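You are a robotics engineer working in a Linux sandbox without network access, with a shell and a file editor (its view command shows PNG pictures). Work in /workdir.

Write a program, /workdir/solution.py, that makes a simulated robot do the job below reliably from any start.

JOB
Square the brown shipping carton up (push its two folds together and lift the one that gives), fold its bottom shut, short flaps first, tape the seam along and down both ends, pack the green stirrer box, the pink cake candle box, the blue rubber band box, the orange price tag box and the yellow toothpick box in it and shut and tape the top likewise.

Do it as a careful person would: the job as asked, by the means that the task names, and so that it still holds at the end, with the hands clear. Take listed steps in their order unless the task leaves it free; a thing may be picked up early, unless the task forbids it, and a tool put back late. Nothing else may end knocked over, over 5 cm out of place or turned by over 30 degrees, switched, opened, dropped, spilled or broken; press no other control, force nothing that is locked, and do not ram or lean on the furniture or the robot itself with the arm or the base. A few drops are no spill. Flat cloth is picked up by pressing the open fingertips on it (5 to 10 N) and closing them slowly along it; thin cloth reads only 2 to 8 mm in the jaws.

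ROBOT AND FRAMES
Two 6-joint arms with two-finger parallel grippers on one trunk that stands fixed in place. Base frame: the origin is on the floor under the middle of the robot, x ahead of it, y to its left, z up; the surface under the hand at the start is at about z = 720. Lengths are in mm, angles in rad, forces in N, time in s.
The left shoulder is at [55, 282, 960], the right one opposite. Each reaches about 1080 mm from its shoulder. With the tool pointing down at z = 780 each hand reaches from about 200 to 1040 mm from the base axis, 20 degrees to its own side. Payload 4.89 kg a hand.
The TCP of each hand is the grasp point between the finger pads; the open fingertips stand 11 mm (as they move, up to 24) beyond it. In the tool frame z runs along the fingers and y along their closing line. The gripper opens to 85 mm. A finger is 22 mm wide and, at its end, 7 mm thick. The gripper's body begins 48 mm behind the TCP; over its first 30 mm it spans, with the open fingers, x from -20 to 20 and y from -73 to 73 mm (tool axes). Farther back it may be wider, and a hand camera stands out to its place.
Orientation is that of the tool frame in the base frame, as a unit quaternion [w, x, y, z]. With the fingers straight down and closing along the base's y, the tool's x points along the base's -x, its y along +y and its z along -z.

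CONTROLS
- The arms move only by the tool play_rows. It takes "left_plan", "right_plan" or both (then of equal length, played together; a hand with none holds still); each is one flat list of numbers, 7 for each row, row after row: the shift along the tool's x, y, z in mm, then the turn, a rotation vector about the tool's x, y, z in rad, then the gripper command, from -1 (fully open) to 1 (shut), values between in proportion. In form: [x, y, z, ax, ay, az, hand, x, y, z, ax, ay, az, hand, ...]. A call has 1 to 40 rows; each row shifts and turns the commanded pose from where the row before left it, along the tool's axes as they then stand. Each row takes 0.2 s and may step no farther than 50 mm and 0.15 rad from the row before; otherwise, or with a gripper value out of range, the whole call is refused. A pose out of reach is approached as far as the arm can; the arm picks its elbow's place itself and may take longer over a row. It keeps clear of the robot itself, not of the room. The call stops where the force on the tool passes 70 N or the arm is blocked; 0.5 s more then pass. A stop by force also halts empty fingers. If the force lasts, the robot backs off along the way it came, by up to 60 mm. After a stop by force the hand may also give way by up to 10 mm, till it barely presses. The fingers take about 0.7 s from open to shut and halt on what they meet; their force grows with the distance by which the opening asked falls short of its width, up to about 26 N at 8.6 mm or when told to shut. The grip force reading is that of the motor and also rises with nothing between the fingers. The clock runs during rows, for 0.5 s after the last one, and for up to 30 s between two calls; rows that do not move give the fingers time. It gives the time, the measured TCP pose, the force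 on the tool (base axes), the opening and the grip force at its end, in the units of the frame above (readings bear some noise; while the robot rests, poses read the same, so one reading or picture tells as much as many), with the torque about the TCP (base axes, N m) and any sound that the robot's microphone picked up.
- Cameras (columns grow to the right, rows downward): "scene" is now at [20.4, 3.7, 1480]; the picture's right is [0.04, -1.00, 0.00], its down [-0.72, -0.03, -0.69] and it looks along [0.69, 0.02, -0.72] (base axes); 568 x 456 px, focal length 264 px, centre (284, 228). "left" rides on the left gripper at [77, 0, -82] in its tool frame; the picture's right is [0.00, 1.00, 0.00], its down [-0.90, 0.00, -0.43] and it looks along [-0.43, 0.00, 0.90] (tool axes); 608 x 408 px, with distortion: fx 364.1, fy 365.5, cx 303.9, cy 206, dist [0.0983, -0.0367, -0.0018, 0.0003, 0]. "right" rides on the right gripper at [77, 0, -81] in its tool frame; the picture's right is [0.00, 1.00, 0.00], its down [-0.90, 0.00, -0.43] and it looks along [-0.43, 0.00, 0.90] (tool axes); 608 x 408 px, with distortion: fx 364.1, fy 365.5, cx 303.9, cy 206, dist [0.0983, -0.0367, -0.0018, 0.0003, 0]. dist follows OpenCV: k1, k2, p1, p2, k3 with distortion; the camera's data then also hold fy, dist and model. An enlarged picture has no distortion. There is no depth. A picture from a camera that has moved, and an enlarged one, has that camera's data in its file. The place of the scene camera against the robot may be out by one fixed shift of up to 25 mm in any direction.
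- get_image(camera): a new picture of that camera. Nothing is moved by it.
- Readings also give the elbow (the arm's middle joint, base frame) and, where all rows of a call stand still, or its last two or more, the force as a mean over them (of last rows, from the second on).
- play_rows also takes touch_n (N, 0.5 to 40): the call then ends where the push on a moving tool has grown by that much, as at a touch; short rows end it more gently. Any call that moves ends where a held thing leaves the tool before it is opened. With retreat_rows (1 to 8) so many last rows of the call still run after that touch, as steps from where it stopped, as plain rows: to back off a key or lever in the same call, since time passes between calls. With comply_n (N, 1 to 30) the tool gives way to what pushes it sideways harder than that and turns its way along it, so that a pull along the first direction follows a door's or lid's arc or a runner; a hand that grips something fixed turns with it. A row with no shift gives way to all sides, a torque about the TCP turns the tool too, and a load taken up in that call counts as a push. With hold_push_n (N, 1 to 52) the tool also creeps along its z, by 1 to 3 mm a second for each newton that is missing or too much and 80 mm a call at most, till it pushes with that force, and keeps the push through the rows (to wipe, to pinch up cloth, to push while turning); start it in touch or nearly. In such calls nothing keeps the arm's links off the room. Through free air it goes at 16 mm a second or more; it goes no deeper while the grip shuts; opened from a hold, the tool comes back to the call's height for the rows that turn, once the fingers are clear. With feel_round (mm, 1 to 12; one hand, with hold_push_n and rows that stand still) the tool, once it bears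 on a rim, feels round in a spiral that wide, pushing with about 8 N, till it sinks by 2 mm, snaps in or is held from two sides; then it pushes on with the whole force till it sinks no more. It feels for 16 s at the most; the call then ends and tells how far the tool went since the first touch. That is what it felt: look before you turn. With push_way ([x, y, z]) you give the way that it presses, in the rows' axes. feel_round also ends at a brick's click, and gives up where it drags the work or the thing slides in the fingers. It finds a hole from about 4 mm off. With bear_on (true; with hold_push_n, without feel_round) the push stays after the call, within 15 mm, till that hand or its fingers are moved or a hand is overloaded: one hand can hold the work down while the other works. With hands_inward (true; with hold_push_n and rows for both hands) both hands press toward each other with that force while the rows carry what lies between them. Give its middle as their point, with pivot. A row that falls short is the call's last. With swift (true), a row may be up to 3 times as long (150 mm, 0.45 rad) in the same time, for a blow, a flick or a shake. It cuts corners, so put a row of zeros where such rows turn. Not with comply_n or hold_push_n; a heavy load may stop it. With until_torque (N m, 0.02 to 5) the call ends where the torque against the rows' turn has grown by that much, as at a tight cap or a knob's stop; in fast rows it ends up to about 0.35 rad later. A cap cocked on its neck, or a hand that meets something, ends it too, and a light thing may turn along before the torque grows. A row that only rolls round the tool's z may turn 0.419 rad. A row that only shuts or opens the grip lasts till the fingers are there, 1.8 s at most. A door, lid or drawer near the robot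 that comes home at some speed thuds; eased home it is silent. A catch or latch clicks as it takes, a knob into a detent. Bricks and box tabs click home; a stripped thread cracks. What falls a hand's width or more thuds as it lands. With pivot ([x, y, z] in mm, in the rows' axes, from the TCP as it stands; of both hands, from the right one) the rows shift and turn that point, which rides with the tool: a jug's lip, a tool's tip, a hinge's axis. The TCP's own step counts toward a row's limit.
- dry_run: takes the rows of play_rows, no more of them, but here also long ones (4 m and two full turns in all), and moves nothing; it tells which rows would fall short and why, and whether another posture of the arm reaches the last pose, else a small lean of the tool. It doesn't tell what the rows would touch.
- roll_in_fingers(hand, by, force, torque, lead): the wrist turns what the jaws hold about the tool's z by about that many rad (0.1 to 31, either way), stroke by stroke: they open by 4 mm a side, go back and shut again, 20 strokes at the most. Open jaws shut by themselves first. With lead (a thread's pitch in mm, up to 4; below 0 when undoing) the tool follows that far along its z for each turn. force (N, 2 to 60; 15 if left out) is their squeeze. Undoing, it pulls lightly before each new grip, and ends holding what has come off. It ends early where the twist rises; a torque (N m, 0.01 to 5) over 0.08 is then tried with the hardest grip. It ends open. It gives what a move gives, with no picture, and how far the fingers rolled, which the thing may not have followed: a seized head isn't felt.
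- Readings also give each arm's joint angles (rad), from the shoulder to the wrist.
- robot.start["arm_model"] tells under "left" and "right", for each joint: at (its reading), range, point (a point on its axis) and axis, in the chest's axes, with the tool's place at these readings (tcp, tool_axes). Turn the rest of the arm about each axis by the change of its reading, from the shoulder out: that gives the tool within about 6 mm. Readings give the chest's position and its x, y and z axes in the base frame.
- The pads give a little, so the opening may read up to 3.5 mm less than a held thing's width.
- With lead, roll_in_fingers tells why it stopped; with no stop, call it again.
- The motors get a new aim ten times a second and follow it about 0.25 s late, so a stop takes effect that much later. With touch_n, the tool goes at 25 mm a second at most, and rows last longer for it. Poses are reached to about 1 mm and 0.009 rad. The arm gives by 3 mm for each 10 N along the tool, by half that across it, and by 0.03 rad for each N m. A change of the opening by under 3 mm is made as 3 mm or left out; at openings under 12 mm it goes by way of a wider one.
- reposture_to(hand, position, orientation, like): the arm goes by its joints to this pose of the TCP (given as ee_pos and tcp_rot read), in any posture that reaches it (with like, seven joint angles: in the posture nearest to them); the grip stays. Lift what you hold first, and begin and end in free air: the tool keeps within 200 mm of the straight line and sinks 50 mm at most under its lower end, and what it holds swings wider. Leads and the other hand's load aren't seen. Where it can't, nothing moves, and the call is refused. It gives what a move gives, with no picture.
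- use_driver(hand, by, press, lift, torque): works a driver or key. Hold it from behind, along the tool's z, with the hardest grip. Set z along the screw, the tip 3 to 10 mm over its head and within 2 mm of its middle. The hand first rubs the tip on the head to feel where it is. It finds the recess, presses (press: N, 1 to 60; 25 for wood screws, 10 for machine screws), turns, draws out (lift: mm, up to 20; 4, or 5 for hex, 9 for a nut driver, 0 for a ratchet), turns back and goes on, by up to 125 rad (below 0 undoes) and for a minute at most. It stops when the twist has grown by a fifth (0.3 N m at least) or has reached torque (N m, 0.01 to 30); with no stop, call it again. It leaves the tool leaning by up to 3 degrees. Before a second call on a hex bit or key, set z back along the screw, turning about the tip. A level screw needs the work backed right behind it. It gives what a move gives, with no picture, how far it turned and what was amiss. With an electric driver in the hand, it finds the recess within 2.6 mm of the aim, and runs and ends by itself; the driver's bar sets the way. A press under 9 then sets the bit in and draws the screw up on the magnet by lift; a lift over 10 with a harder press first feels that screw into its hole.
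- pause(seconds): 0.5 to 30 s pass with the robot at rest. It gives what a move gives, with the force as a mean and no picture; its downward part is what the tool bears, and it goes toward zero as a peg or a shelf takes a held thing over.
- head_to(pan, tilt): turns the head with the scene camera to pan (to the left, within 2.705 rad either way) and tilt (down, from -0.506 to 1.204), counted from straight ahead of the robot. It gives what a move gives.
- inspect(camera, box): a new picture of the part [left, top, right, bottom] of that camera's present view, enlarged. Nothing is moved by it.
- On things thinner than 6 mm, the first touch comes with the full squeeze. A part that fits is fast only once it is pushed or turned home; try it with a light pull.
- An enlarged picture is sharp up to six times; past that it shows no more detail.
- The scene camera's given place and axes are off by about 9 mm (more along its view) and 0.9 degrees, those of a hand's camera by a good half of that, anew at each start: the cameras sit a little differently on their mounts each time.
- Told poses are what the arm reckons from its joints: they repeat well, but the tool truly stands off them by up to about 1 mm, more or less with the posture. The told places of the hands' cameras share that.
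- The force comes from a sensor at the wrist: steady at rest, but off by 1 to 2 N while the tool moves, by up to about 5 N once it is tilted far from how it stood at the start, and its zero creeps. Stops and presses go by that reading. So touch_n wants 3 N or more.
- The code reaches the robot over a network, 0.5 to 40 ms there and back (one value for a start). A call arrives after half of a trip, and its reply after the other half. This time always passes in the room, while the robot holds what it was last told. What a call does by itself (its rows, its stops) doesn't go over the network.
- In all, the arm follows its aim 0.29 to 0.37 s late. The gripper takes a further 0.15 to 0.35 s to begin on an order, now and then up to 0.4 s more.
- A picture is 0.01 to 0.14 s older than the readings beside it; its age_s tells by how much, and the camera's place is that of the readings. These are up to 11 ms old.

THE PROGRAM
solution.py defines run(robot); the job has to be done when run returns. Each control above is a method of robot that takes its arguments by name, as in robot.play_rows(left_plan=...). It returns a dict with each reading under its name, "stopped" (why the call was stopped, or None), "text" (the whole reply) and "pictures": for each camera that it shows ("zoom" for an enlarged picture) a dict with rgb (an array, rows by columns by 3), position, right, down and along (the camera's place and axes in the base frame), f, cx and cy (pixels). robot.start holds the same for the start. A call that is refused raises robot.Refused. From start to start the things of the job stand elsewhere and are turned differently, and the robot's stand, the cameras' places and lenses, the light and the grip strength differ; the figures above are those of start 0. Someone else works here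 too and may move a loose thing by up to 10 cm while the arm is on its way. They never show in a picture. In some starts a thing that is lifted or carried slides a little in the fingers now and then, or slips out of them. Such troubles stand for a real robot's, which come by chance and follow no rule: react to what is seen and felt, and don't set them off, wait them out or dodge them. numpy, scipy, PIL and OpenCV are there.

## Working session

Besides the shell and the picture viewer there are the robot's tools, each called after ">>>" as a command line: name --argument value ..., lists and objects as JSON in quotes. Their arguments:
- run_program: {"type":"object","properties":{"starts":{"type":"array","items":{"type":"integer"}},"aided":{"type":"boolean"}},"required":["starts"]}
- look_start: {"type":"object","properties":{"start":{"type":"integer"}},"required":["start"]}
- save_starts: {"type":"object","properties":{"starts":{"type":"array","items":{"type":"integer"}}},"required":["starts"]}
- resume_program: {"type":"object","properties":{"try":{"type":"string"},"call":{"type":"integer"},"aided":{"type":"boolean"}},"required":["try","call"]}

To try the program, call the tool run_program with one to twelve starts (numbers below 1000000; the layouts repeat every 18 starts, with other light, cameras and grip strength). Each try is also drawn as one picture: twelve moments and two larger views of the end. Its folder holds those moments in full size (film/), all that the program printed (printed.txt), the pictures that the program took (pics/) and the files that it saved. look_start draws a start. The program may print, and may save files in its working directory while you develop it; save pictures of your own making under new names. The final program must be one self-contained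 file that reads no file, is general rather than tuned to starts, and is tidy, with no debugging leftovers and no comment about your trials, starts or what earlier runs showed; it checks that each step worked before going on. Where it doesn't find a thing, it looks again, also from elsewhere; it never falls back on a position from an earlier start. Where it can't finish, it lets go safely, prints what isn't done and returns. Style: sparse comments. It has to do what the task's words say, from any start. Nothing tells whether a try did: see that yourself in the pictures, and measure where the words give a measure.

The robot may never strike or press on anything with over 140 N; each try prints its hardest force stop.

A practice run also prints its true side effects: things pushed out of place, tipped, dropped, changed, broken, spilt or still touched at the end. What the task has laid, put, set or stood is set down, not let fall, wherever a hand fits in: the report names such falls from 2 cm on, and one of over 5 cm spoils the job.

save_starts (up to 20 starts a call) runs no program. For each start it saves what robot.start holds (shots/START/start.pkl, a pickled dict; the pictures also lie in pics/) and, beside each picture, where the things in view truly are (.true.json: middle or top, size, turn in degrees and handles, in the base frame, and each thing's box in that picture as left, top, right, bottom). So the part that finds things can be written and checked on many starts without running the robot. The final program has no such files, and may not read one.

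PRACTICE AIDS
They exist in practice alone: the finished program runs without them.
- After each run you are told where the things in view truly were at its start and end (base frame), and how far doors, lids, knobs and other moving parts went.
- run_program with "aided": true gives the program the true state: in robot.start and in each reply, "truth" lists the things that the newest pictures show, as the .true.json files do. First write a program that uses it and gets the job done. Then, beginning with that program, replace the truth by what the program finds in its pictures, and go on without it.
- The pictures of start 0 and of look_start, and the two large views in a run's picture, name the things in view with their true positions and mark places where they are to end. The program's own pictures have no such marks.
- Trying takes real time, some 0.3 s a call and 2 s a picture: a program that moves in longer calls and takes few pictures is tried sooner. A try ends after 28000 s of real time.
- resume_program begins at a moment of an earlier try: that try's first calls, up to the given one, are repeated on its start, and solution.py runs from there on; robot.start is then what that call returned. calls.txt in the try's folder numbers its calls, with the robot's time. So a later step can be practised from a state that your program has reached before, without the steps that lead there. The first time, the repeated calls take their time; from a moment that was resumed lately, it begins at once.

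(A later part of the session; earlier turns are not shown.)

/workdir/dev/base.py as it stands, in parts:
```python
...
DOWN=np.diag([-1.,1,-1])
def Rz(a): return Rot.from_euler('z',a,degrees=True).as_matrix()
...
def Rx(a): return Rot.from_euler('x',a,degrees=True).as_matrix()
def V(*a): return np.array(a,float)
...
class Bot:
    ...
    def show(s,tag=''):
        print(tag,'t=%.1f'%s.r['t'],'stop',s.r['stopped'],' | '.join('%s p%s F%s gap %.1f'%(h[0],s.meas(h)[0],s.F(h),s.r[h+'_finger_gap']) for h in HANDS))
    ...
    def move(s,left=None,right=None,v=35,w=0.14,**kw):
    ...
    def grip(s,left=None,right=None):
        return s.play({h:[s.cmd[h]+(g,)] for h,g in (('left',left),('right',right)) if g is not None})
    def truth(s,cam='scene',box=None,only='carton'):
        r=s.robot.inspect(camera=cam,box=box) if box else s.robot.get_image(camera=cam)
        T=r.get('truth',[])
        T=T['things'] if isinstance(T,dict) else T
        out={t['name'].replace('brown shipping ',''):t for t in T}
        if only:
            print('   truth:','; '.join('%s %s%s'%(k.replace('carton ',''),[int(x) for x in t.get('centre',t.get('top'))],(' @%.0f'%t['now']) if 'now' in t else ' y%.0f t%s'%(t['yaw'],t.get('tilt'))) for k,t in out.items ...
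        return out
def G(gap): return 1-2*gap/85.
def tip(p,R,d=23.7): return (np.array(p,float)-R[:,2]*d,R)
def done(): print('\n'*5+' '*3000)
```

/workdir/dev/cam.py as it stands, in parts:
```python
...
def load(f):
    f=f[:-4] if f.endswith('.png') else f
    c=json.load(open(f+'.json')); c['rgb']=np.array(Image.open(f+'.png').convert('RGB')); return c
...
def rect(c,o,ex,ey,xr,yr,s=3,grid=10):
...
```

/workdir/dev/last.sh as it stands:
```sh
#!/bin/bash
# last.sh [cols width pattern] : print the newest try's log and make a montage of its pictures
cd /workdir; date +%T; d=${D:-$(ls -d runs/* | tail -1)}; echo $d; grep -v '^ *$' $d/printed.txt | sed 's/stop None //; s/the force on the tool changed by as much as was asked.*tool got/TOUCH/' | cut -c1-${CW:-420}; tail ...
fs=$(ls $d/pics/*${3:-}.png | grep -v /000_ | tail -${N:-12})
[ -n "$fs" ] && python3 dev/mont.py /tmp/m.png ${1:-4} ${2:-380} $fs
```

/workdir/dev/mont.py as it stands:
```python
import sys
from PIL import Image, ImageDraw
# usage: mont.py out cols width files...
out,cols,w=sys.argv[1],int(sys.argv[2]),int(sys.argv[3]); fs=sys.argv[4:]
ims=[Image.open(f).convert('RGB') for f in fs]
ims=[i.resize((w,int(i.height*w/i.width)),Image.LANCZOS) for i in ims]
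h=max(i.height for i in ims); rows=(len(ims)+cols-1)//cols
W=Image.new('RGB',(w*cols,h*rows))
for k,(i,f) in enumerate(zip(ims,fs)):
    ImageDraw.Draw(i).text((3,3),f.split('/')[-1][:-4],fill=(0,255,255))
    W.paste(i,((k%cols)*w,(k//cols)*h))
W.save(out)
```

View /tmp/m.png

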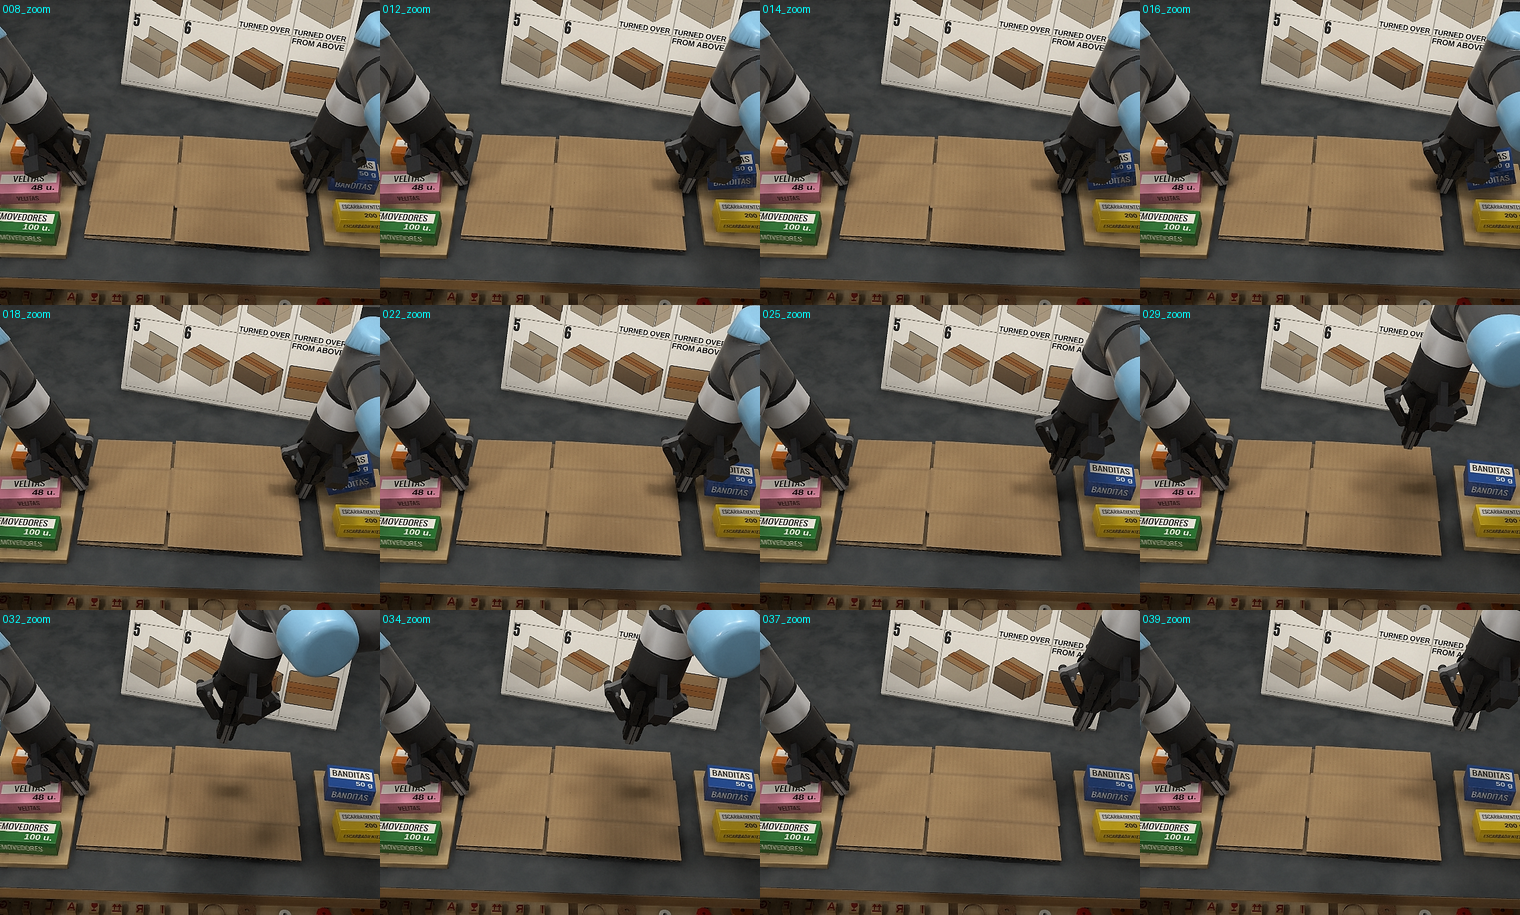

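```bash
cd /workdir; cat > dev/e.py <<'E'
def run(robot):
    b=Bot(robot)
    Rr=np.array([[0,0,1],[1,0,0],[0,1,0]]).T*1.0   # x up, y +x, z +y
    b.move(left=([650,200,900],DOWN,1),right=([650,-50,920],Rx(25)@Rr)); b.show()
    robot.get_image(camera='right')
    b.move(left=([650,200,900],Rz(-90)@DOWN)); robot.get_image(camera='right')
    b.grip(left=G(50)); robot.get_image(camera='right')
    b.grip(left=-1); robot.get_image(camera='right')
    b.move(left=([650,200,800],DOWN),right=([650,-250,960],Rx(25)@Rr)); robot.get_image(camera='right')
    done()
E
cat dev/base.py dev/e.py > solution.py
```

```text
(no output)
```

>>> run_program --starts '[0]'

```text
start 0: the program ran to its end; ended at 13 s after 10 calls; force stops 0; side effects: none; picture: runs/005_start0/film.png
truly, at the start (base frame, mm): brown shipping carton middle [739.0, 10.0, 722.0], turned -96.0 degrees; green stirrer box middle [625.0, 222.0, 747.0], turned -92.0 degrees; brown shipping carton inside top [695.0, 14.0, 793.0], turned -96.0 degrees; pink cake candle box middle [710.0, 222.0, 745.0], turned -86.0 degrees; blue rubber band box middle [755.0, -306.0, 749.0], turned -96.0 degrees; orange price tag box middle [792.0, 222.0, 746.0], turned -93.0 degrees; yellow toothpick box middle [665.0, -302.0, 747.0], turned -90.0 degrees; long goods board middle [750.0, 222.0, 730.0], turned -90.0 degrees; short goods board middle [713.0, -304.0, 726.0], turned -93.0 degrees; brown shipping carton right bottom flap middle [640.0, -156.0, 724.0], turned to -0.0 degrees (shut 90.0, open 0.0); brown shipping carton back wall middle [726.0, -129.0, 731.0], turned to 178.0 degrees (shut 90.0, open 0.0); brown shipping carton back bottom flap middle [640.0, -121.0, 731.0],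 turned to 0.0 degrees (shut 90.0, open 0.0); rubber ball middle [875.0, 222.0, 754.0], turned -90.0 degrees; brown shipping carton back top flap middle [812.0, -138.0, 731.0], turned to 0.0 degrees (shut 90.0, open 0.0); brown shipping carton left bottom flap middle [661.0, 53.0, 728.0], turned to 0.0 degrees (shut 90.0, open 0.0); brown shipping carton left wall middle [743.0, 45.0, 728.0], turned to 2.0 degrees (shut 90.0, open 0.0)
truly, at the end (base frame, mm): brown shipping carton middle [739.0, 10.0, 722.0], turned -96.0 degrees; green stirrer box middle [625.0, 222.0, 747.0], turned -92.0 degrees; brown shipping carton inside top [695.0, 14.0, 793.0], turned -96.0 degrees; pink cake candle box middle [710.0, 222.0, 745.0], turned -86.0 degrees; blue rubber band box middle [755.0, -306.0, 749.0], turned -96.0 degrees; orange price tag box middle [792.0, 222.0, 746.0], turned -93.0 degrees; yellow toothpick box middle [665.0, -302.0, 747.0], turned -90.0 degrees; long goods board middle [750.0, 222.0, 730.0], turned -90.0 degrees; brown shipping carton left bottom flap middle [661.0, 53.0, 728.0], turned to 0.0 degrees (shut 90.0, open 0.0); brown shipping carton left wall middle [743.0, 45.0, 728.0], turned to 2.0 degrees (shut 90.0, open 0.0); brown shipping carton front bottom flap middle [653.0, 18.0, 722.0], turned to 0.0 degrees (shut 90.0, open 0.0); rubber ball middle [875.0, 222.0, 754.0], turned -90.0 degrees; short goods board middle [713.0, -304.0, 726.0], turned -93.0 degrees; brown shipping carton left top flap middle [825.0, 37.0, 728.0], turned to 0.0 degrees (shut 90.0, open 0.0); brown shipping carton back bottom flap middle [640.0, -121.0, 731.0], turned to 0.0 degrees (shut 90.0, open 0.0); brown shipping carton back wall middle [726.0, -129.0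, 731.0], turned to 178.0 degrees (shut 90.0, open 0.0)
truly, parts that move: brown shipping carton right bottom flap turns from 90 (shut) to 0 (open) degrees: -0 at the start, -0 to -0 on the way, -0 at the end; brown shipping carton back wall turns from 90 (shut) to 0 (open) degrees: 178 at the start, 178 to 178 on the way, 178 at the end; brown shipping carton back bottom flap turns from 90 (shut) to 0 (open) degrees: 0 at the start, 0 to 0 on the way, 0 at the end; brown shipping carton back top flap turns from 90 (shut) to 0 (open) degrees: 0 at the start, 0 to 0 on the way, 0 at the end; brown shipping carton left bottom flap turns from 90 (shut) to 0 (open) degrees: 0 at the start, 0 to 0 on the way, 0 at the end; brown shipping carton left wall turns from 90 (shut) to 0 (open) degrees: 2 at the start, 2 to 2 on the way, 2 at the end; brown shipping carton front bottom flap turns from 90 (shut) to 0 (open) degrees: 0 at the start, 0 to 0 on the way, 0 at the end; brown shipping carton front top flap turns from 90 (shut) to 0 (open) degrees: 0 at the start, 0 to 0 on the way, 0 at the end
```

```bash
cd /workdir; python3 - <<'E'
import sys,glob; sys.path.insert(0,'dev')
from cam import *
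d=sorted(glob.glob('runs/*'))[-1]; fs=sorted(glob.glob(d+'/pics/*right.png'))[1:]
g=lambda im:(255*(im/255.)**0.5).astype(np.uint8)
ims=[rect(load(f),[650,200,900],[1,0,0],[0,0,1],(-115,85) if i==0 else (-85,85),(-35,200),2.2) for i,f in enumerate(fs[:4])]
Image.fromarray(g(np.hstack(ims))).save('/tmp/m.png')
Image.fromarray(g(rect(load(fs[4]),[650,200,800],[1,0,0],[0,0,1],(-250,150),(-35,380),1.4))).save('/tmp/m2.png')
E
```

```text
(no output)
```

View /tmp/m.png

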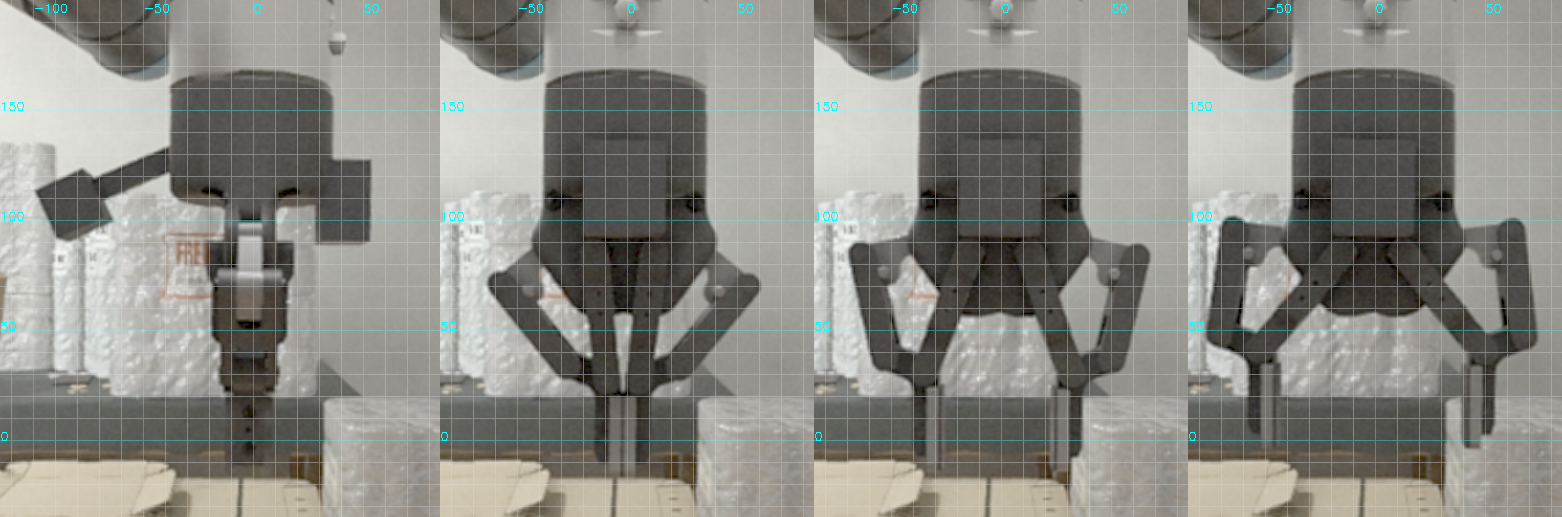

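View /tmp/m2.png

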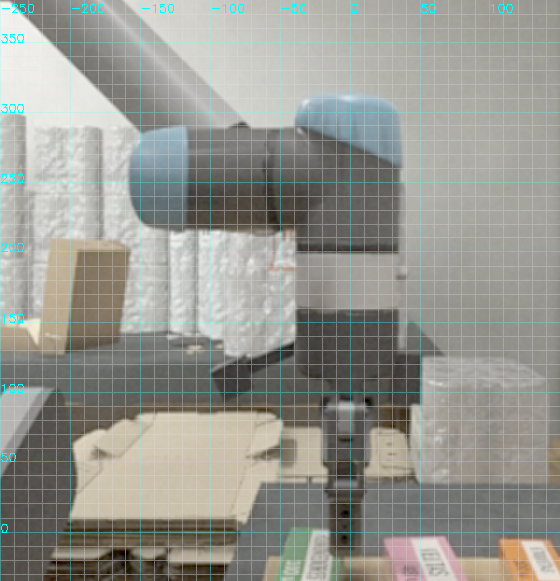

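```bash
cd /workdir
python3 - <<'E'
import sys,glob; sys.path.insert(0,'dev')
from cam import *
g=lambda im:(255*(im/255.)**0.7).astype(np.uint8)
ims=[]
for s in range(18):
    im=g(rect(load(f'shots/{s}/pics/000_scene'),[0,0,722],[0,-1,0],[1,0,0],(-450,750),(500,1200),0.42,grid=20)); cv2.putText(im,str(s),(470,285),0,.7,(255,255,0),2); ims.append(im)
Image.fromarray(np.vstack([np.hstack(ims[i*3:i*3+3]) for i in range(6)])).save('/tmp/m.png')
E
```

```text
(no output)
```

View /tmp/m.png

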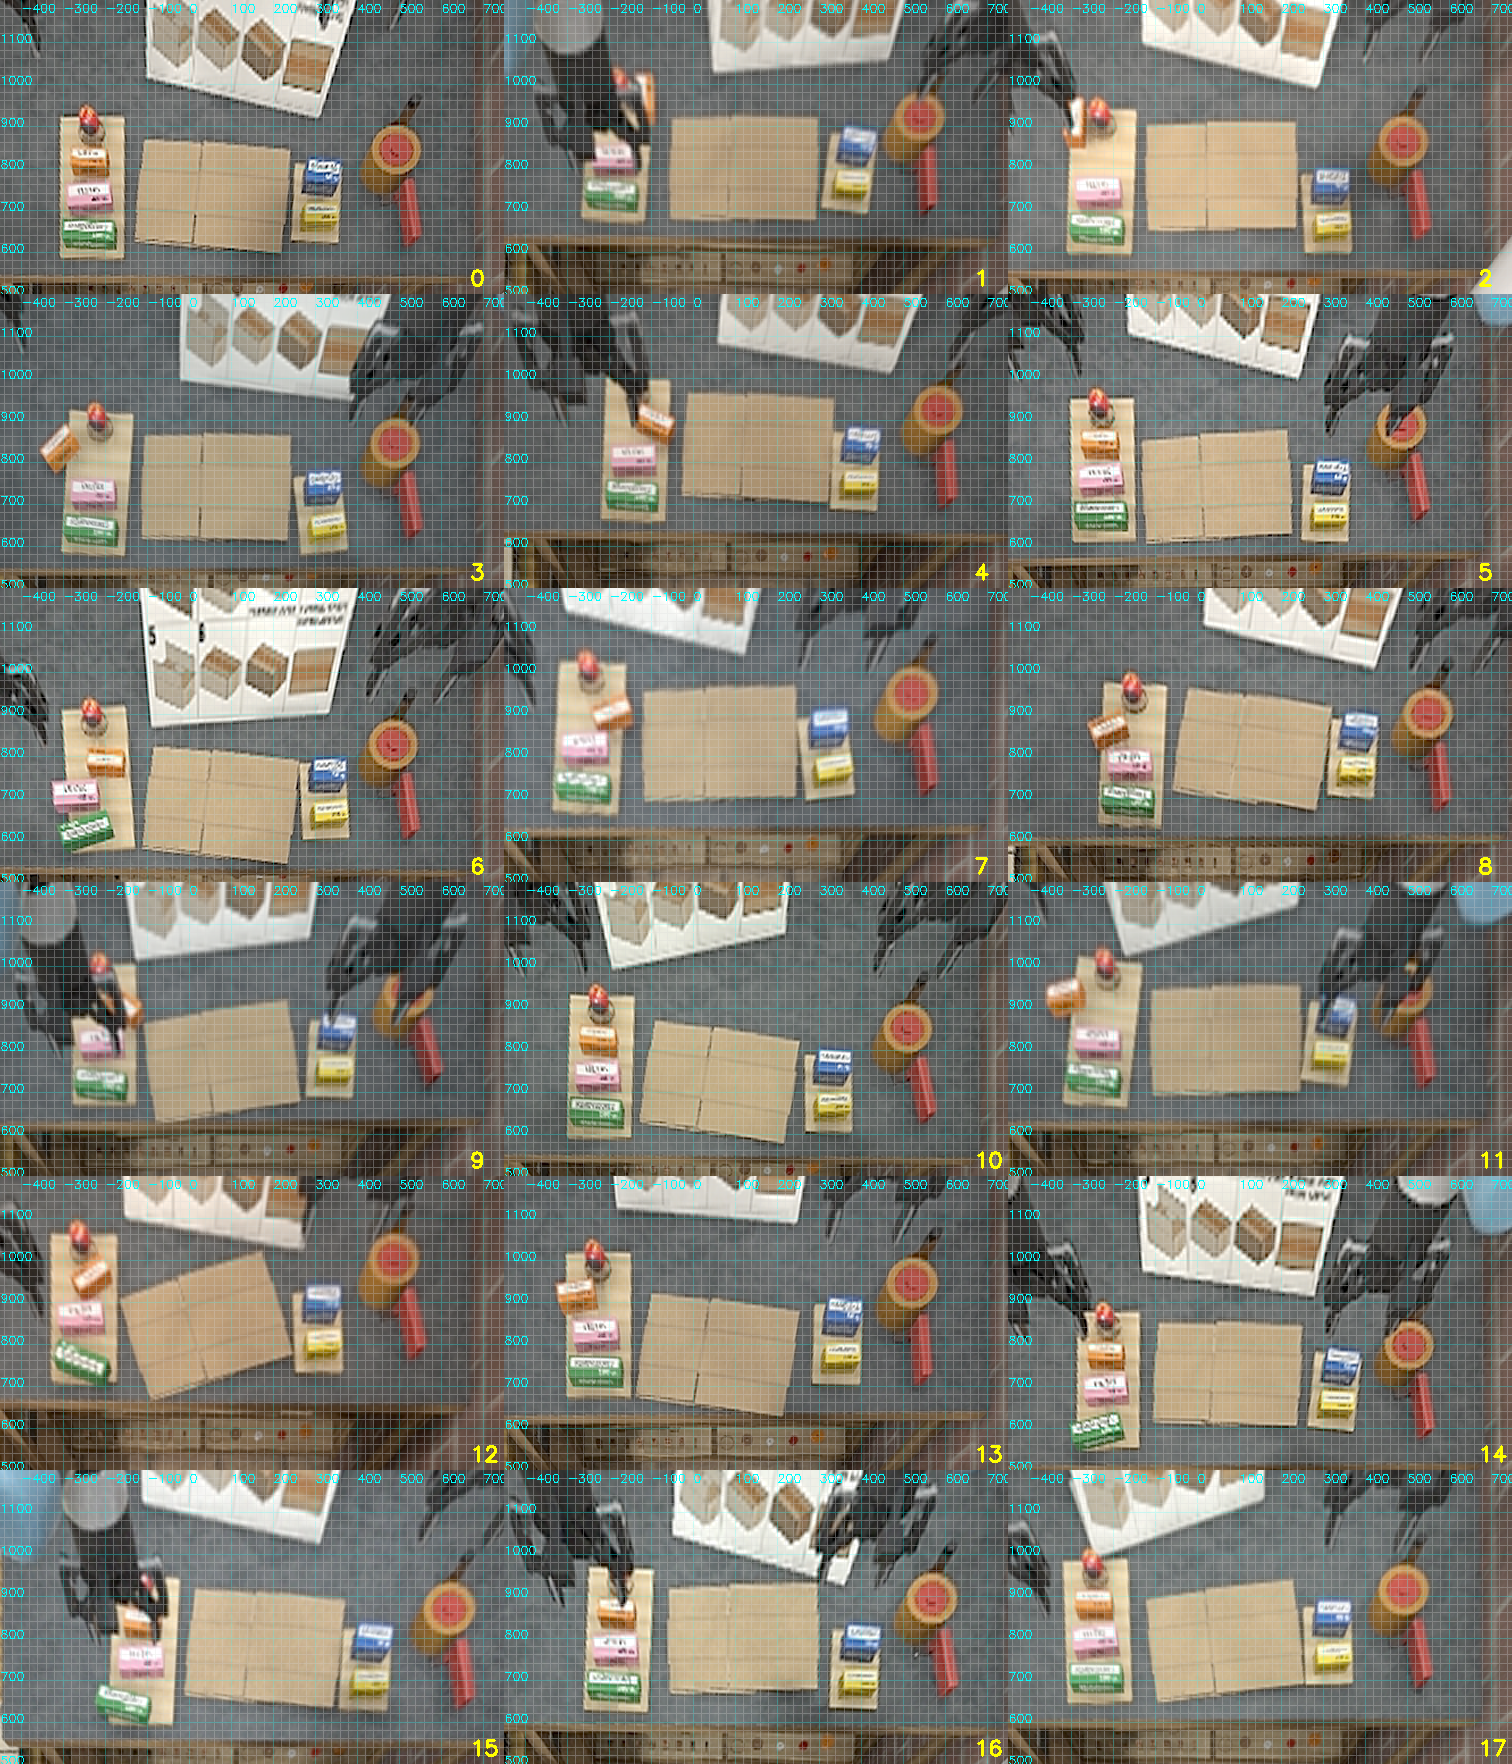

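```bash
cd /workdir; cat > dev/e.py <<'E'
def run(robot):
    b=Bot(robot)
    BOX=[220,150,380,280]
    c=V(731.7,-59.6,0)
    RL=Rz(-90)@DOWN; RR=Rz(90)@DOWN
    b.move(right=([c[0],c[1],760],Rz(-6)@DOWN),left=([640,200,900],RL,G(60)))
    b.move(right=([c[0],c[1],728],),v=10,touch_n=6); b.show('press')
    z=b.cmd['right'][0][2]-3
    b.move(right=[([c[0],c[1],z],),([640,-56,z],DOWN)],v=12,w=0.03); b.show('slid')
    b.move(right=[([640,-56,800],),([608,-250,800],RR,1)]); T=b.truth(box=BOX)
    yl=T['carton']['centre'][1]+105; yr=yl-350
    b.move(left=[tip([640,yl+14,770],RL,19),tip([640,yl+14,721.5],RL,19)],right=[tip([608,yr-18,770],RR),tip([608,yr-18,721.5],RR)],v=20); b.show('down')
    b.move(right=tip([608,yr,721.5],RR),v=2,touch_n=8); b.show('in'); b.truth(box=BOX,only='wall')
    y0=b.cmd['right'][0][1]+1
    for th in (5,10,20,30,45,60,75,90,100):
        a=np.radians(th); L=None
        if th>60: L=tip([640,yl+11,721.5+(th-60)*0.8],Rx(-(th-60)*1.1)@RL,19)
        b.move(left=L,right=tip([608,y0+140*(1-np.cos(a)),721.5+140*np.sin(a)-min(th,20)*0.6],Rx(max(0,th-60)*0.5)@RR),v=10); b.show('th%d'%th)
        if th in (10,30,60,90,100): b.truth(box=BOX,only='wall')
    p=b.cmd['right'][0]
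    b.move(right=(p+V(0,-40,0),),v=10); b.show('back'); b.truth(box=BOX,only='wall')
    b.move(right=(p+V(0,-140,30),),v=20); b.show('back'); b.truth(box=BOX,only='wall')
    b.r=robot.pause(seconds=3); b.truth(box=BOX)
    done()
E
cat dev/base.py dev/e.py > solution.py
```

```text
(no output)
```

>>> run_program --starts '[0]' --aided true

```text
start 0: the program ran to its end; ended at 34 s after 28 calls; force stops 4, the hardest at 90 N; side effects: none; picture: runs/006_start0/film.png
truly, at the start (base frame, mm): brown shipping carton middle [739.0, 10.0, 722.0], turned -96.0 degrees; green stirrer box middle [625.0, 222.0, 747.0], turned -92.0 degrees; brown shipping carton inside top [695.0, 14.0, 793.0], turned -96.0 degrees; pink cake candle box middle [710.0, 222.0, 745.0], turned -86.0 degrees; blue rubber band box middle [755.0, -306.0, 749.0], turned -96.0 degrees; orange price tag box middle [792.0, 222.0, 746.0], turned -93.0 degrees; yellow toothpick box middle [665.0, -302.0, 747.0], turned -90.0 degrees; long goods board middle [750.0, 222.0, 730.0], turned -90.0 degrees; short goods board middle [713.0, -304.0, 726.0], turned -93.0 degrees; brown shipping carton right bottom flap middle [640.0, -156.0, 724.0], turned to -0.0 degrees (shut 90.0, open 0.0); brown shipping carton back wall middle [726.0, -129.0, 731.0], turned to 178.0 degrees (shut 90.0, open 0.0); brown shipping carton back bottom flap middle [640.0, -121.0, 731.0], turned to 0.0 degrees (shut 90.0, open 0.0); rubber ball middle [875.0, 222.0, 754.0], turned -90.0 degrees; brown shipping carton back top flap middle [812.0, -138.0, 731.0], turned to 0.0 degrees (shut 90.0, open 0.0); brown shipping carton left bottom flap middle [661.0, 53.0, 728.0], turned to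 0.0 degrees (shut 90.0, open 0.0); brown shipping carton left wall middle [743.0, 45.0, 728.0], turned to 2.0 degrees (shut 90.0, open 0.0)
truly, at the end (base frame, mm): brown shipping carton middle [663.0, 56.0, 722.0], turned -92.0 degrees; green stirrer box middle [634.0, 269.0, 747.0], turned -99.0 degrees; brown shipping carton inside top [618.0, 58.0, 794.0], turned -92.0 degrees; pink cake candle box middle [718.0, 259.0, 745.0], turned -94.0 degrees; blue rubber band box middle [755.0, -306.0, 749.0], turned -96.0 degrees; orange price tag box middle [798.0, 249.0, 746.0], turned -101.0 degrees; yellow toothpick box middle [665.0, -302.0, 747.0], turned -90.0 degrees; brown shipping carton left wall middle [664.0, 91.0, 728.0], turned to 2.0 degrees (shut 90.0, open 0.0); brown shipping carton left bottom flap middle [582.0, 94.0, 728.0], turned to 0.6 degrees (shut 90.0, open 0.0); long goods board middle [757.0, 256.0, 730.0], turned -98.0 degrees; brown shipping carton front bottom flap middle [577.0, 59.0, 722.0], turned to -0.2 degrees (shut 90.0, open 0.0); brown shipping carton left top flap middle [746.0, 88.0, 728.0], turned to 0.0 degrees (shut 90.0, open 0.0); brown shipping carton front top flap middle [749.0, 53.0, 722.0], turned to 0.3 degrees (shut 90.0, open 0.0); short goods board middle [713.0, -304.0, 726.0], turned -93.0 degrees; rubber ball middle [880.0, 236.0, 754.0], turned -98.0 degrees; brown shipping carton right wall middle [657.0, -119.0, 724.0], turned to 2.0 degrees (shut 90.0, open 0.0)
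truly, parts that move: brown shipping carton right bottom flap turns from 90 (shut) to 0 (open) degrees: -0 at the start, -0.1 to -0 on the way, -0.1 at the end; brown shipping carton back wall turns from 90 (shut) to 0 (open) degrees: 178 at the start, 178 to 178 on the way, 178 at the end; brown shipping carton back bottom flap turns from 90 (shut) to 0 (open) degrees: 0 at the start, 0 to 0.3 on the way, 0.3 at the end; brown shipping carton back top flap turns from 90 (shut) to 0 (open) degrees: 0 at the start, 0 to 0 on the way, 0 at the end; brown shipping carton left bottom flap turns from 90 (shut) to 0 (open) degrees: 0 at the start, 0 to 0.8 on the way, 0.6 at the end; brown shipping carton left wall turns from 90 (shut) to 0 (open) degrees: 2 at the start, 2 to 2 on the way, 2 at the end; brown shipping carton front bottom flap turns from 90 (shut) to 0 (open) degrees: 0 at the start, -0.5 to 0.1 on the way, -0.2 at the end; brown shipping carton front top flap turns from 90 (shut) to 0 (open) degrees: 0 at the start, 0 to 0.3 on the way, 0.3 at the end
```

```bash
cd /workdir; N=8 dev/last.sh
```

```text
16:00:44
runs/006_start0
press t=4.7 stop stopped in row 4 (right hand): TOUCH l p[640.1 200.  899.1] F[-0.3  0.   0.4] gap 60.4 | r p[732.1 -59.9 743.2] F[0.8 0.8 1. ] gap 85.2
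slid t=7.1 l p[640.  200.  899.1] F[-0.3  0.   0.3] gap 60.4 | r p[641.  -56.1 743. ] F[ 3.3 -0.5  5.3] gap 85.6
   truth: carton [657, 14, 722] y-93 t0; inside [612, 16, 793] y-93 tNone; right bottom flap [565, -157, 724] @-0; back wall [650, -126, 731] @178; back bottom flap [563, -122, 731] @0; back top flap [736, -130, 731] @0; left wall [659, 49, 728] @2; left bottom flap [576, 53, 728] @0; left top flap [741, 45, 728] @0
down t=13.2 l p[639.6 132.7 739. ] F[-0.7  0.1  1. ] gap 60.4 | r p[ 606.5 -249.4  744.9] F[0.4 0.5 0.3] gap 0.0
in t=15.7 stop stopped in row 9 (right hand): TOUCH l p[639.8 134.8 739. ] F[-0.5  0.3  0.5] gap 60.4 | r p[ 606.5 -234.7  744.8] F[ 0.6 -0.3 -0.4] gap 0.0
   truth: left wall [660, 54, 728] @2; back wall [650, -121, 731] @178
th5 t=16.6 l p[639.9 135.1 739. ] F[-0.3  2.5  0.3] gap 60.4 | r p[ 608.8 -233.9  754.5] F[ 0.4 -2.5 -1. ] gap 0.0
th10 t=17.4 l p[639.8 135.6 739.2] F[-0.3  4.3  0.9] gap 60.4 | r p[ 608.8 -233.1  763.5] F[ 0.6 -4.7 -0.6] gap 0.0
   truth: left wall [660, 55, 731] @2; back wall [651, -119, 743] @178
th20 t=18.5 l p[639.9 137.4 739. ] F[-0.1  9.2  0.9] gap 60.4 | r p[ 608.9 -229.4  781.4] F[  0.  -11.7   0.1] gap 0.0
th30 t=19.7 l p[640.4 140.1 739.3] F[ 0.6 18.4  0.9] gap 60.4 | r p[ 609.1 -222.9  804.6] F[ -0.7 -22.6   2.8] gap 0.0
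   truth: left wall [660, 62, 740] @2; back wall [651, -110, 771] @178
th45 t=21.1 l p[640.9 147.1 739.2] F[ 2.3 38.9  1.7] gap 60.8 | r p[ 609.3 -208.2  836.9] F[ -1.6 -47.2  11.8] gap 0.0
th60 t=22.4 stop stopped in row 4 (right hand): the force on the tool passed its limit at 74 N (the readings are from after the stop); the commanded pose is now the measured one l p[641.4 152.2 739.4] F[-0.5  3.   2.2] gap 60.4 | r p[ 610.7 -198.6  852.9] F[ 0.5 -4.3  0.4] gap 0.0
   truth: left wall [662, 76, 749] @2; back wall [653, -89, 804] @178
th75 t=24.2 stop stopped in row 7 (right hand): the force on the tool passed its limit at 86 N (the readings are from after the stop); the commanded pose is now the measured one l p[643.3 173.  739.7] F[-1.7  4.4  1.1] gap 60.4 | r p[ 611.  -174.4  873. ] F[ 0.4 -6.1  1.1] gap 0.0
th90 t=25.7 stop stopped in row 5 (right hand): the force on the tool passed its limit at 88 N (the readings are from after the stop); the commanded pose is now the measured one l p[643.7 180.6 740.8] F[ 0.2  1.3 -1.3] gap 60.4 | r p[ 613.8 -165.9  882.2] F[ 0.5 -3.3  0.3] gap 0.0
   truth: left wall [664, 103, 756] @2; right wall [654, -92, 835] @2; back wall [656, -57, 827] @178
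th100 t=27.4 stop stopped in row 6 (right hand): the force on the tool passed its limit at 90 N (the readings are from after the stop); the commanded pose is now the measured one l p[642.2 183.3 741.5] F[-0.3  5.2 -2.9] gap 60.4 | r p[ 615.6 -140.3  892.5] F[ 1.2 -3.8  2. ] gap 0.0
   truth: right wall [657, -76, 870] @2; left wall [664, 107, 765] @2; back wall [659, -42, 858] @178
back t=28.8 l p[641.8 182.5 741.8] F[ 0.6  0.2 -0.6] gap 60.4 | r p[ 615.3 -180.5  893.3] F[ 0.3  0.8 -0.3] gap 0.0
   truth: left wall [664, 91, 728] @2; back wall [658, -83, 731] @178
back t=30.7 l p[641.8 182.5 741.7] F[ 0.6  0.2 -0.4] gap 60.4 | r p[ 615.6 -280.4  924.4] F[ 0.   0.7 -0.1] gap 0.0
   truth: left wall [664, 91, 728] @2
   truth: carton [663, 56, 722] y-92 t0; inside [618, 58, 794] y-92 tNone; left wall [664, 91, 728] @2; left bottom flap [582, 94, 728] @1; front bottom flap [577, 59, 722] @-0; left top flap [746, 88, 728] @0; front top flap [749, 53, 722] @0; right bottom flap [574, -116, 724] @-0
28 34.3 s inspect
```

View /tmp/m.png

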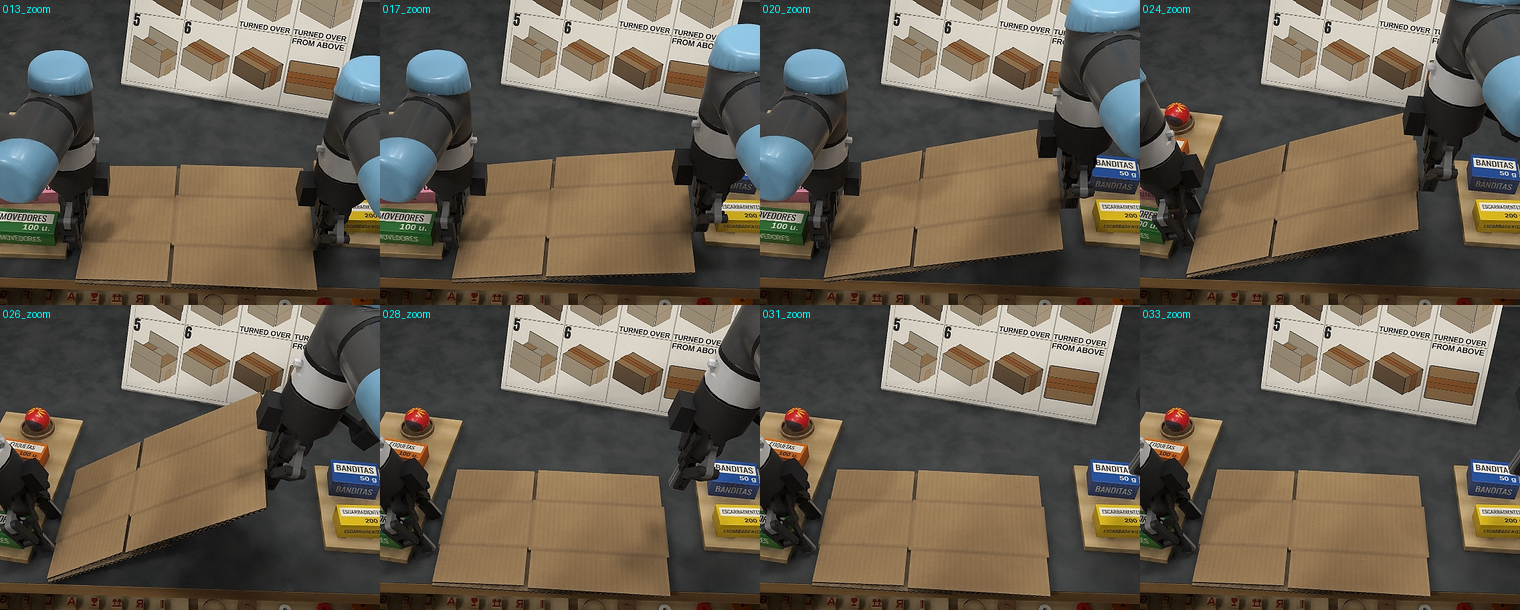

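```bash
cd /workdir; head -10 runs/006_start0/calls.txt | paste -sd' '; cat > dev/e.py <<'E'
def run(robot):
    b=Bot(robot); b.g={'left':G(60),'right':1}
    BOX=[220,150,380,280]
    RL=Rz(-90)@DOWN; RR=Rz(90)@DOWN
    pl=b.cmd['left'][0]; pr=b.cmd['right'][0]
    robot.inspect(camera='left',box=[150,200,460,408]); robot.inspect(camera='right',box=[200,230,410,370])
    b.move(right=(pr+V(0,14,0),),v=3); b.show('near')
    pr=b.cmd['right'][0]
    for d in (3,6,9):
        b.move(left=(pl-V(0,d,0),),right=(pr+V(0,d,0),),v=3); b.show('push%d'%d)
    b.truth(box=BOX,only='wall')
    for h in (5,10,20,30,40):
        b.move(left=(pl+V(0,-9-h*h/700,h),),v=3); b.show('lift%d'%h); b.truth(box=BOX,only='wall')
    done()
E
cat dev/base.py dev/e.py > solution.py
```

```text
1 3.0 s play_rows 2 4.7 s play_rows 3 7.1 s play_rows 4 10.5 s play_rows 5 10.5 s inspect 6 13.2 s play_rows 7 15.7 s play_rows 8 15.8 s inspect 9 16.6 s play_rows 10 17.4 s play_rows
```

>>> resume_program --try "006_start0" --call 6 --aided true

```text
start 0: the program ran to its end; ended at 24 s after 17 calls; force stops 0; side effects: order carton is still touched; order carton right is still touched; order carton back is still touched; order carton left bottom is still touched; order carton front bottom is still touched; picture: runs/007_start0/film.png
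truly, at the start (base frame, mm): brown shipping carton middle [739.0, 10.0, 722.0], turned -96.0 degrees; green stirrer box middle [625.0, 222.0, 747.0], turned -92.0 degrees; brown shipping carton inside top [695.0, 14.0, 793.0], turned -96.0 degrees; pink cake candle box middle [710.0, 222.0, 745.0], turned -86.0 degrees; blue rubber band box middle [755.0, -306.0, 749.0], turned -96.0 degrees; orange price tag box middle [792.0, 222.0, 746.0], turned -93.0 degrees; yellow toothpick box middle [665.0, -302.0, 747.0], turned -90.0 degrees; long goods board middle [750.0, 222.0, 730.0], turned -90.0 degrees; short goods board middle [713.0, -304.0, 726.0], turned -93.0 degrees; brown shipping carton right bottom flap middle [640.0, -156.0, 724.0], turned to -0.0 degrees (shut 90.0, open 0.0); brown shipping carton back wall middle [726.0, -129.0, 731.0], turned to 178.0 degrees (shut 90.0, open 0.0); brown shipping carton back bottom flap middle [640.0, -121.0, 731.0], turned to 0.0 degrees (shut 90.0, open 0.0); rubber ball middle [875.0, 222.0, 754.0], turned -90.0 degrees; brown shipping carton back top flap middle [812.0, -138.0, 731.0], turned to 0.0 degrees (shut 90.0, open 0.0); brown shipping carton left bottom flap middle [661.0, 53.0, 728.0], turned to 0.0 degrees (shut 90.0, open 0.0); brown shipping carton left wall middle [743.0, 45.0, 728.0], turned to 2.0 degrees (shut 90.0, open 0.0)
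truly, at the end (base frame, mm): brown shipping carton middle [659.0, 17.0, 742.0], turned -93.0 degrees; green stirrer box middle [625.0, 222.0, 747.0], turned -92.0 degrees; brown shipping carton inside top [613.0, 5.0, 813.0], turned -93.0 degrees; pink cake candle box middle [710.0, 222.0, 745.0], turned -86.0 degrees; orange price tag box middle [792.0, 222.0, 746.0], turned -93.0 degrees; yellow toothpick box middle [665.0, -302.0, 747.0], turned -90.0 degrees; brown shipping carton left wall middle [661.0, 49.0, 769.0], turned to 13.1 degrees (shut 90.0, open 0.0); brown shipping carton right wall middle [648.0, -157.0, 724.0], turned to 13.1 degrees (shut 90.0, open 0.0); brown shipping carton right bottom flap middle [566.0, -151.0, 724.0], turned to -0.0 degrees (shut 90.0, open 0.0); brown shipping carton left bottom flap middle [578.0, 54.0, 769.0], turned to 0.8 degrees (shut 90.0, open 0.0); brown shipping carton back wall middle [650.0, -124.0, 750.0], turned to 166.9 degrees (shut 90.0, open 0.0); brown shipping carton back bottom flap middle [564.0, -119.0, 751.0], turned to 0.0 degrees (shut 90.0, open 0.0); short goods board middle [713.0, -304.0, 726.0], turned -93.0 degrees; brown shipping carton front bottom flap middle [572.0, 22.0, 742.0], turned to 0.1 degrees (shut 90.0, open 0.0); brown shipping carton left top flap middle [743.0, 44.0, 769.0], turned to 0.0 degrees (shut 90.0, open 0.0); brown shipping carton right top flap middle [730.0, -161.0, 724.0], turned to 0.0 degrees (shut 90.0, open 0.0)
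truly, parts that move: brown shipping carton right bottom flap turns from 90 (shut) to 0 (open) degrees: -0 at the start, -0 to -0 on the way, -0 at the end; brown shipping carton back wall turns from 90 (shut) to 0 (open) degrees: 178 at the start, 166.9 to 178 on the way, 166.9 at the end; brown shipping carton back bottom flap turns from 90 (shut) to 0 (open) degrees: 0 at the start, 0 to 0 on the way, 0 at the end; brown shipping carton back top flap turns from 90 (shut) to 0 (open) degrees: 0 at the start, 0 to 0 on the way, 0 at the end; brown shipping carton left bottom flap turns from 90 (shut) to 0 (open) degrees: 0 at the start, 0 to 0.8 on the way, 0.8 at the end; brown shipping carton left wall turns from 90 (shut) to 0 (open) degrees: 2 at the start, 2 to 13.1 on the way, 13.1 at the end; brown shipping carton front bottom flap turns from 90 (shut) to 0 (open) degrees: 0 at the start, 0 to 0.1 on the way, 0.1 at the end; brown shipping carton front top flap turns from 90 (shut) to 0 (open) degrees: 0 at the start, 0 to 0 on the way, 0 at the end
```

```bash
cd /workdir; N=8 dev/last.sh
```

```text
16:05:30
runs/007_start0
near t=14.9 l p[639.8 133.4 738.9] F[-0.3  2.9  0.9] gap 60.4 | r p[ 606.9 -236.   744.9] F[ 0.4 -3.4  0.2] gap 0.0
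push3 t=15.7 l p[640.1 133.1 738.9] F[-0.9 11.2  1.5] gap 60.4 | r p[ 606.8 -235.6  745. ] F[  0.6 -11.7   0. ] gap 0.0
push6 t=16.6 l p[640.5 132.8 739. ] F[ 0.7 20.2  1.4] gap 60.8 | r p[ 606.9 -235.1  745. ] F[  0.7 -19.6   0.3] gap 0.0
push9 t=17.4 l p[640.6 132.7 739.1] F[ 0.  28.9  1.6] gap 60.8 | r p[ 607.5 -234.9  745. ] F[ -0.5 -27.8   0.8] gap 0.0
   truth: left wall [660, 53, 728] @2; back wall [650, -122, 731] @178
lift5 t=18.5 l p[640.8 132.8 743.4] F[ 0.2 28.1 -0.9] gap 60.8 | r p[ 607.3 -234.8  744.5] F[ -0.2 -27.5  -0.7] gap 0.0
   truth: left wall [660, 53, 732] @2; back wall [650, -122, 732] @178
lift10 t=19.6 l p[641.  132.4 748.5] F[ 1.1 29.6 -0.5] gap 60.8 | r p[ 607.3 -235.2  744.5] F[ -0.3 -29.1  -0.3] gap 0.0
   truth: left wall [661, 52, 737] @4; back wall [650, -122, 735] @176
lift20 t=21.0 l p[641.2 132.1 758.9] F[ 0.5 26.7  1.2] gap 60.8 | r p[ 607.  -235.1  744.5] F[ -0.5 -27.2  -0.6] gap 0.0
   truth: left wall [661, 52, 748] @7; back wall [650, -122, 740] @173
lift30 t=22.5 l p[640.7 131.3 769.6] F[ 0.8 26.3  2.3] gap 60.8 | r p[ 607.  -234.9  744.4] F[ -0.4 -27.   -0.6] gap 0.0
   truth: left wall [661, 51, 758] @10; back wall [650, -123, 745] @170
lift40 t=23.9 l p[641.1 129.6 780.2] F[ 1.7 24.9  2.1] gap 60.8 | r p[ 606.9 -234.9  744.4] F[ -0.4 -26.8  -0.5] gap 0.0
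   truth: left wall [661, 49, 769] @13; back wall [650, -124, 750] @167
23 24.0 s inspect
```

View /tmp/m.png

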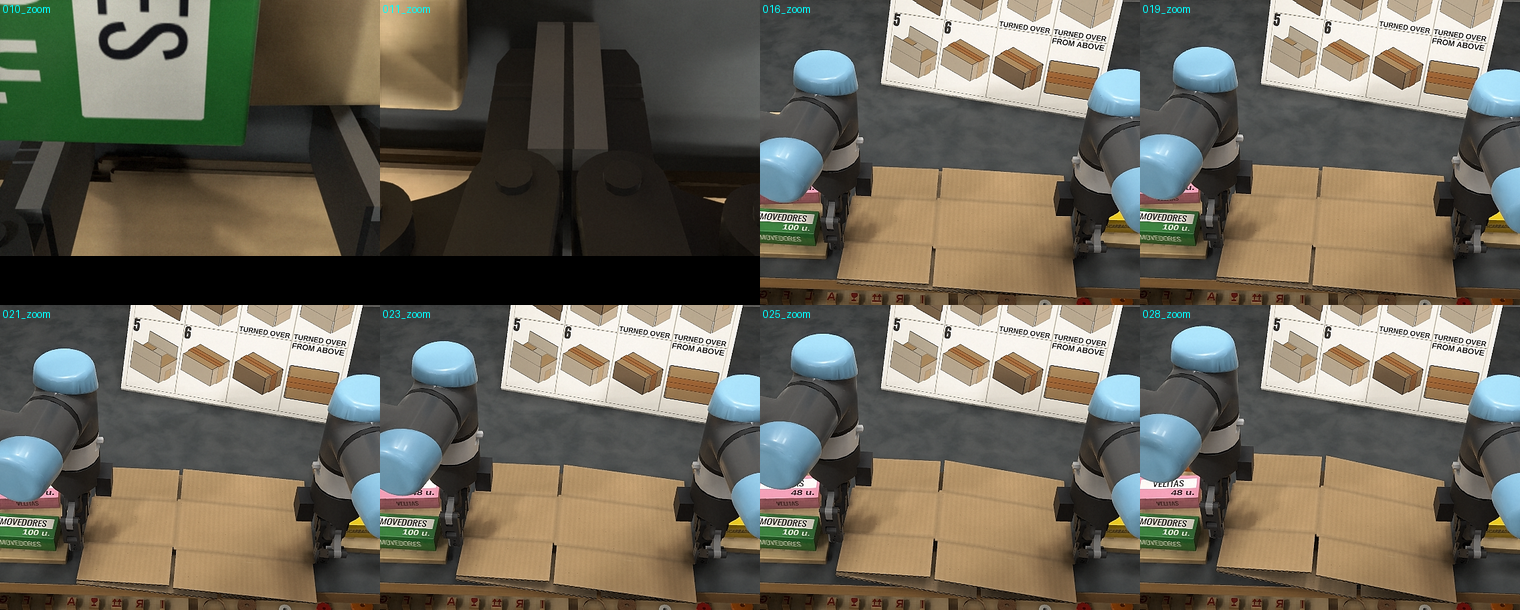

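```bash
cd /workdir
cat > dev/e.py <<'E'
def run(robot):
    b=Bot(robot); b.g={'left':G(60),'right':1}
    BOX=[220,140,380,280]
    RL=Rz(-90)@DOWN; RR=Rz(90)@DOWN
    pl=b.cmd['left'][0]+V(0,0,-19); pr=b.cmd['right'][0]+V(0,0,-23.7)   # tips; cmd lies 9 mm further in
    th0=np.radians(13.1)
    def poses(th,shift,relax,deep=0):
        a=np.radians(th); lean=np.clip((th-40)*0.7,0,55)
        L=tip(pl+V(0,210*(np.cos(a)-np.cos(th0))+shift+relax+3.5*np.sin(a),210*(np.sin(a)-np.sin(th0))-deep),RL,19)
        Rr=Rx(lean)@RR
        corner=pr+V(0,11+shift-relax-3.5*np.sin(a),0); up=22*np.sin(np.radians(lean))+max(0,th-80)*0.6
        corner=corner+V(0,min(0,up/np.tan(a)),up)
        return L,tip(corner+Rr[:,0]*11,Rr)
    def go(ths):
        P=[poses(t,110*min(1,(t-13)/60),min(7.5,(t-13)*0.5),np.clip((t-55)*0.7,0,20)) for t in ths]
        b.move(left=[p[0] for p in P],right=[p[1] for p in P],v=12); b.show('th%d'%ths[-1]); b.truth(box=BOX,only='wall')
    go([20,25,30]); go([35,40,45,50]); go([55,60,65,70]); go([75,80,85,90])
    for k in range(2):
        p=b.cmd['left'][0]
        b.move(left=(p+V(0,40,0),),v=10); b.show('back'); b.truth(box=BOX,only='wall')
        b.move(left=(p+V(0,100,-30),),v=15); b.show('back'); b.truth(box=BOX,only='wall')
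        b.r=robot.pause(seconds=3); b.truth(box=BOX,only='wall')
        break
    done()
E
cat dev/base.py dev/e.py > solution.py
```

```text
(no output)
```

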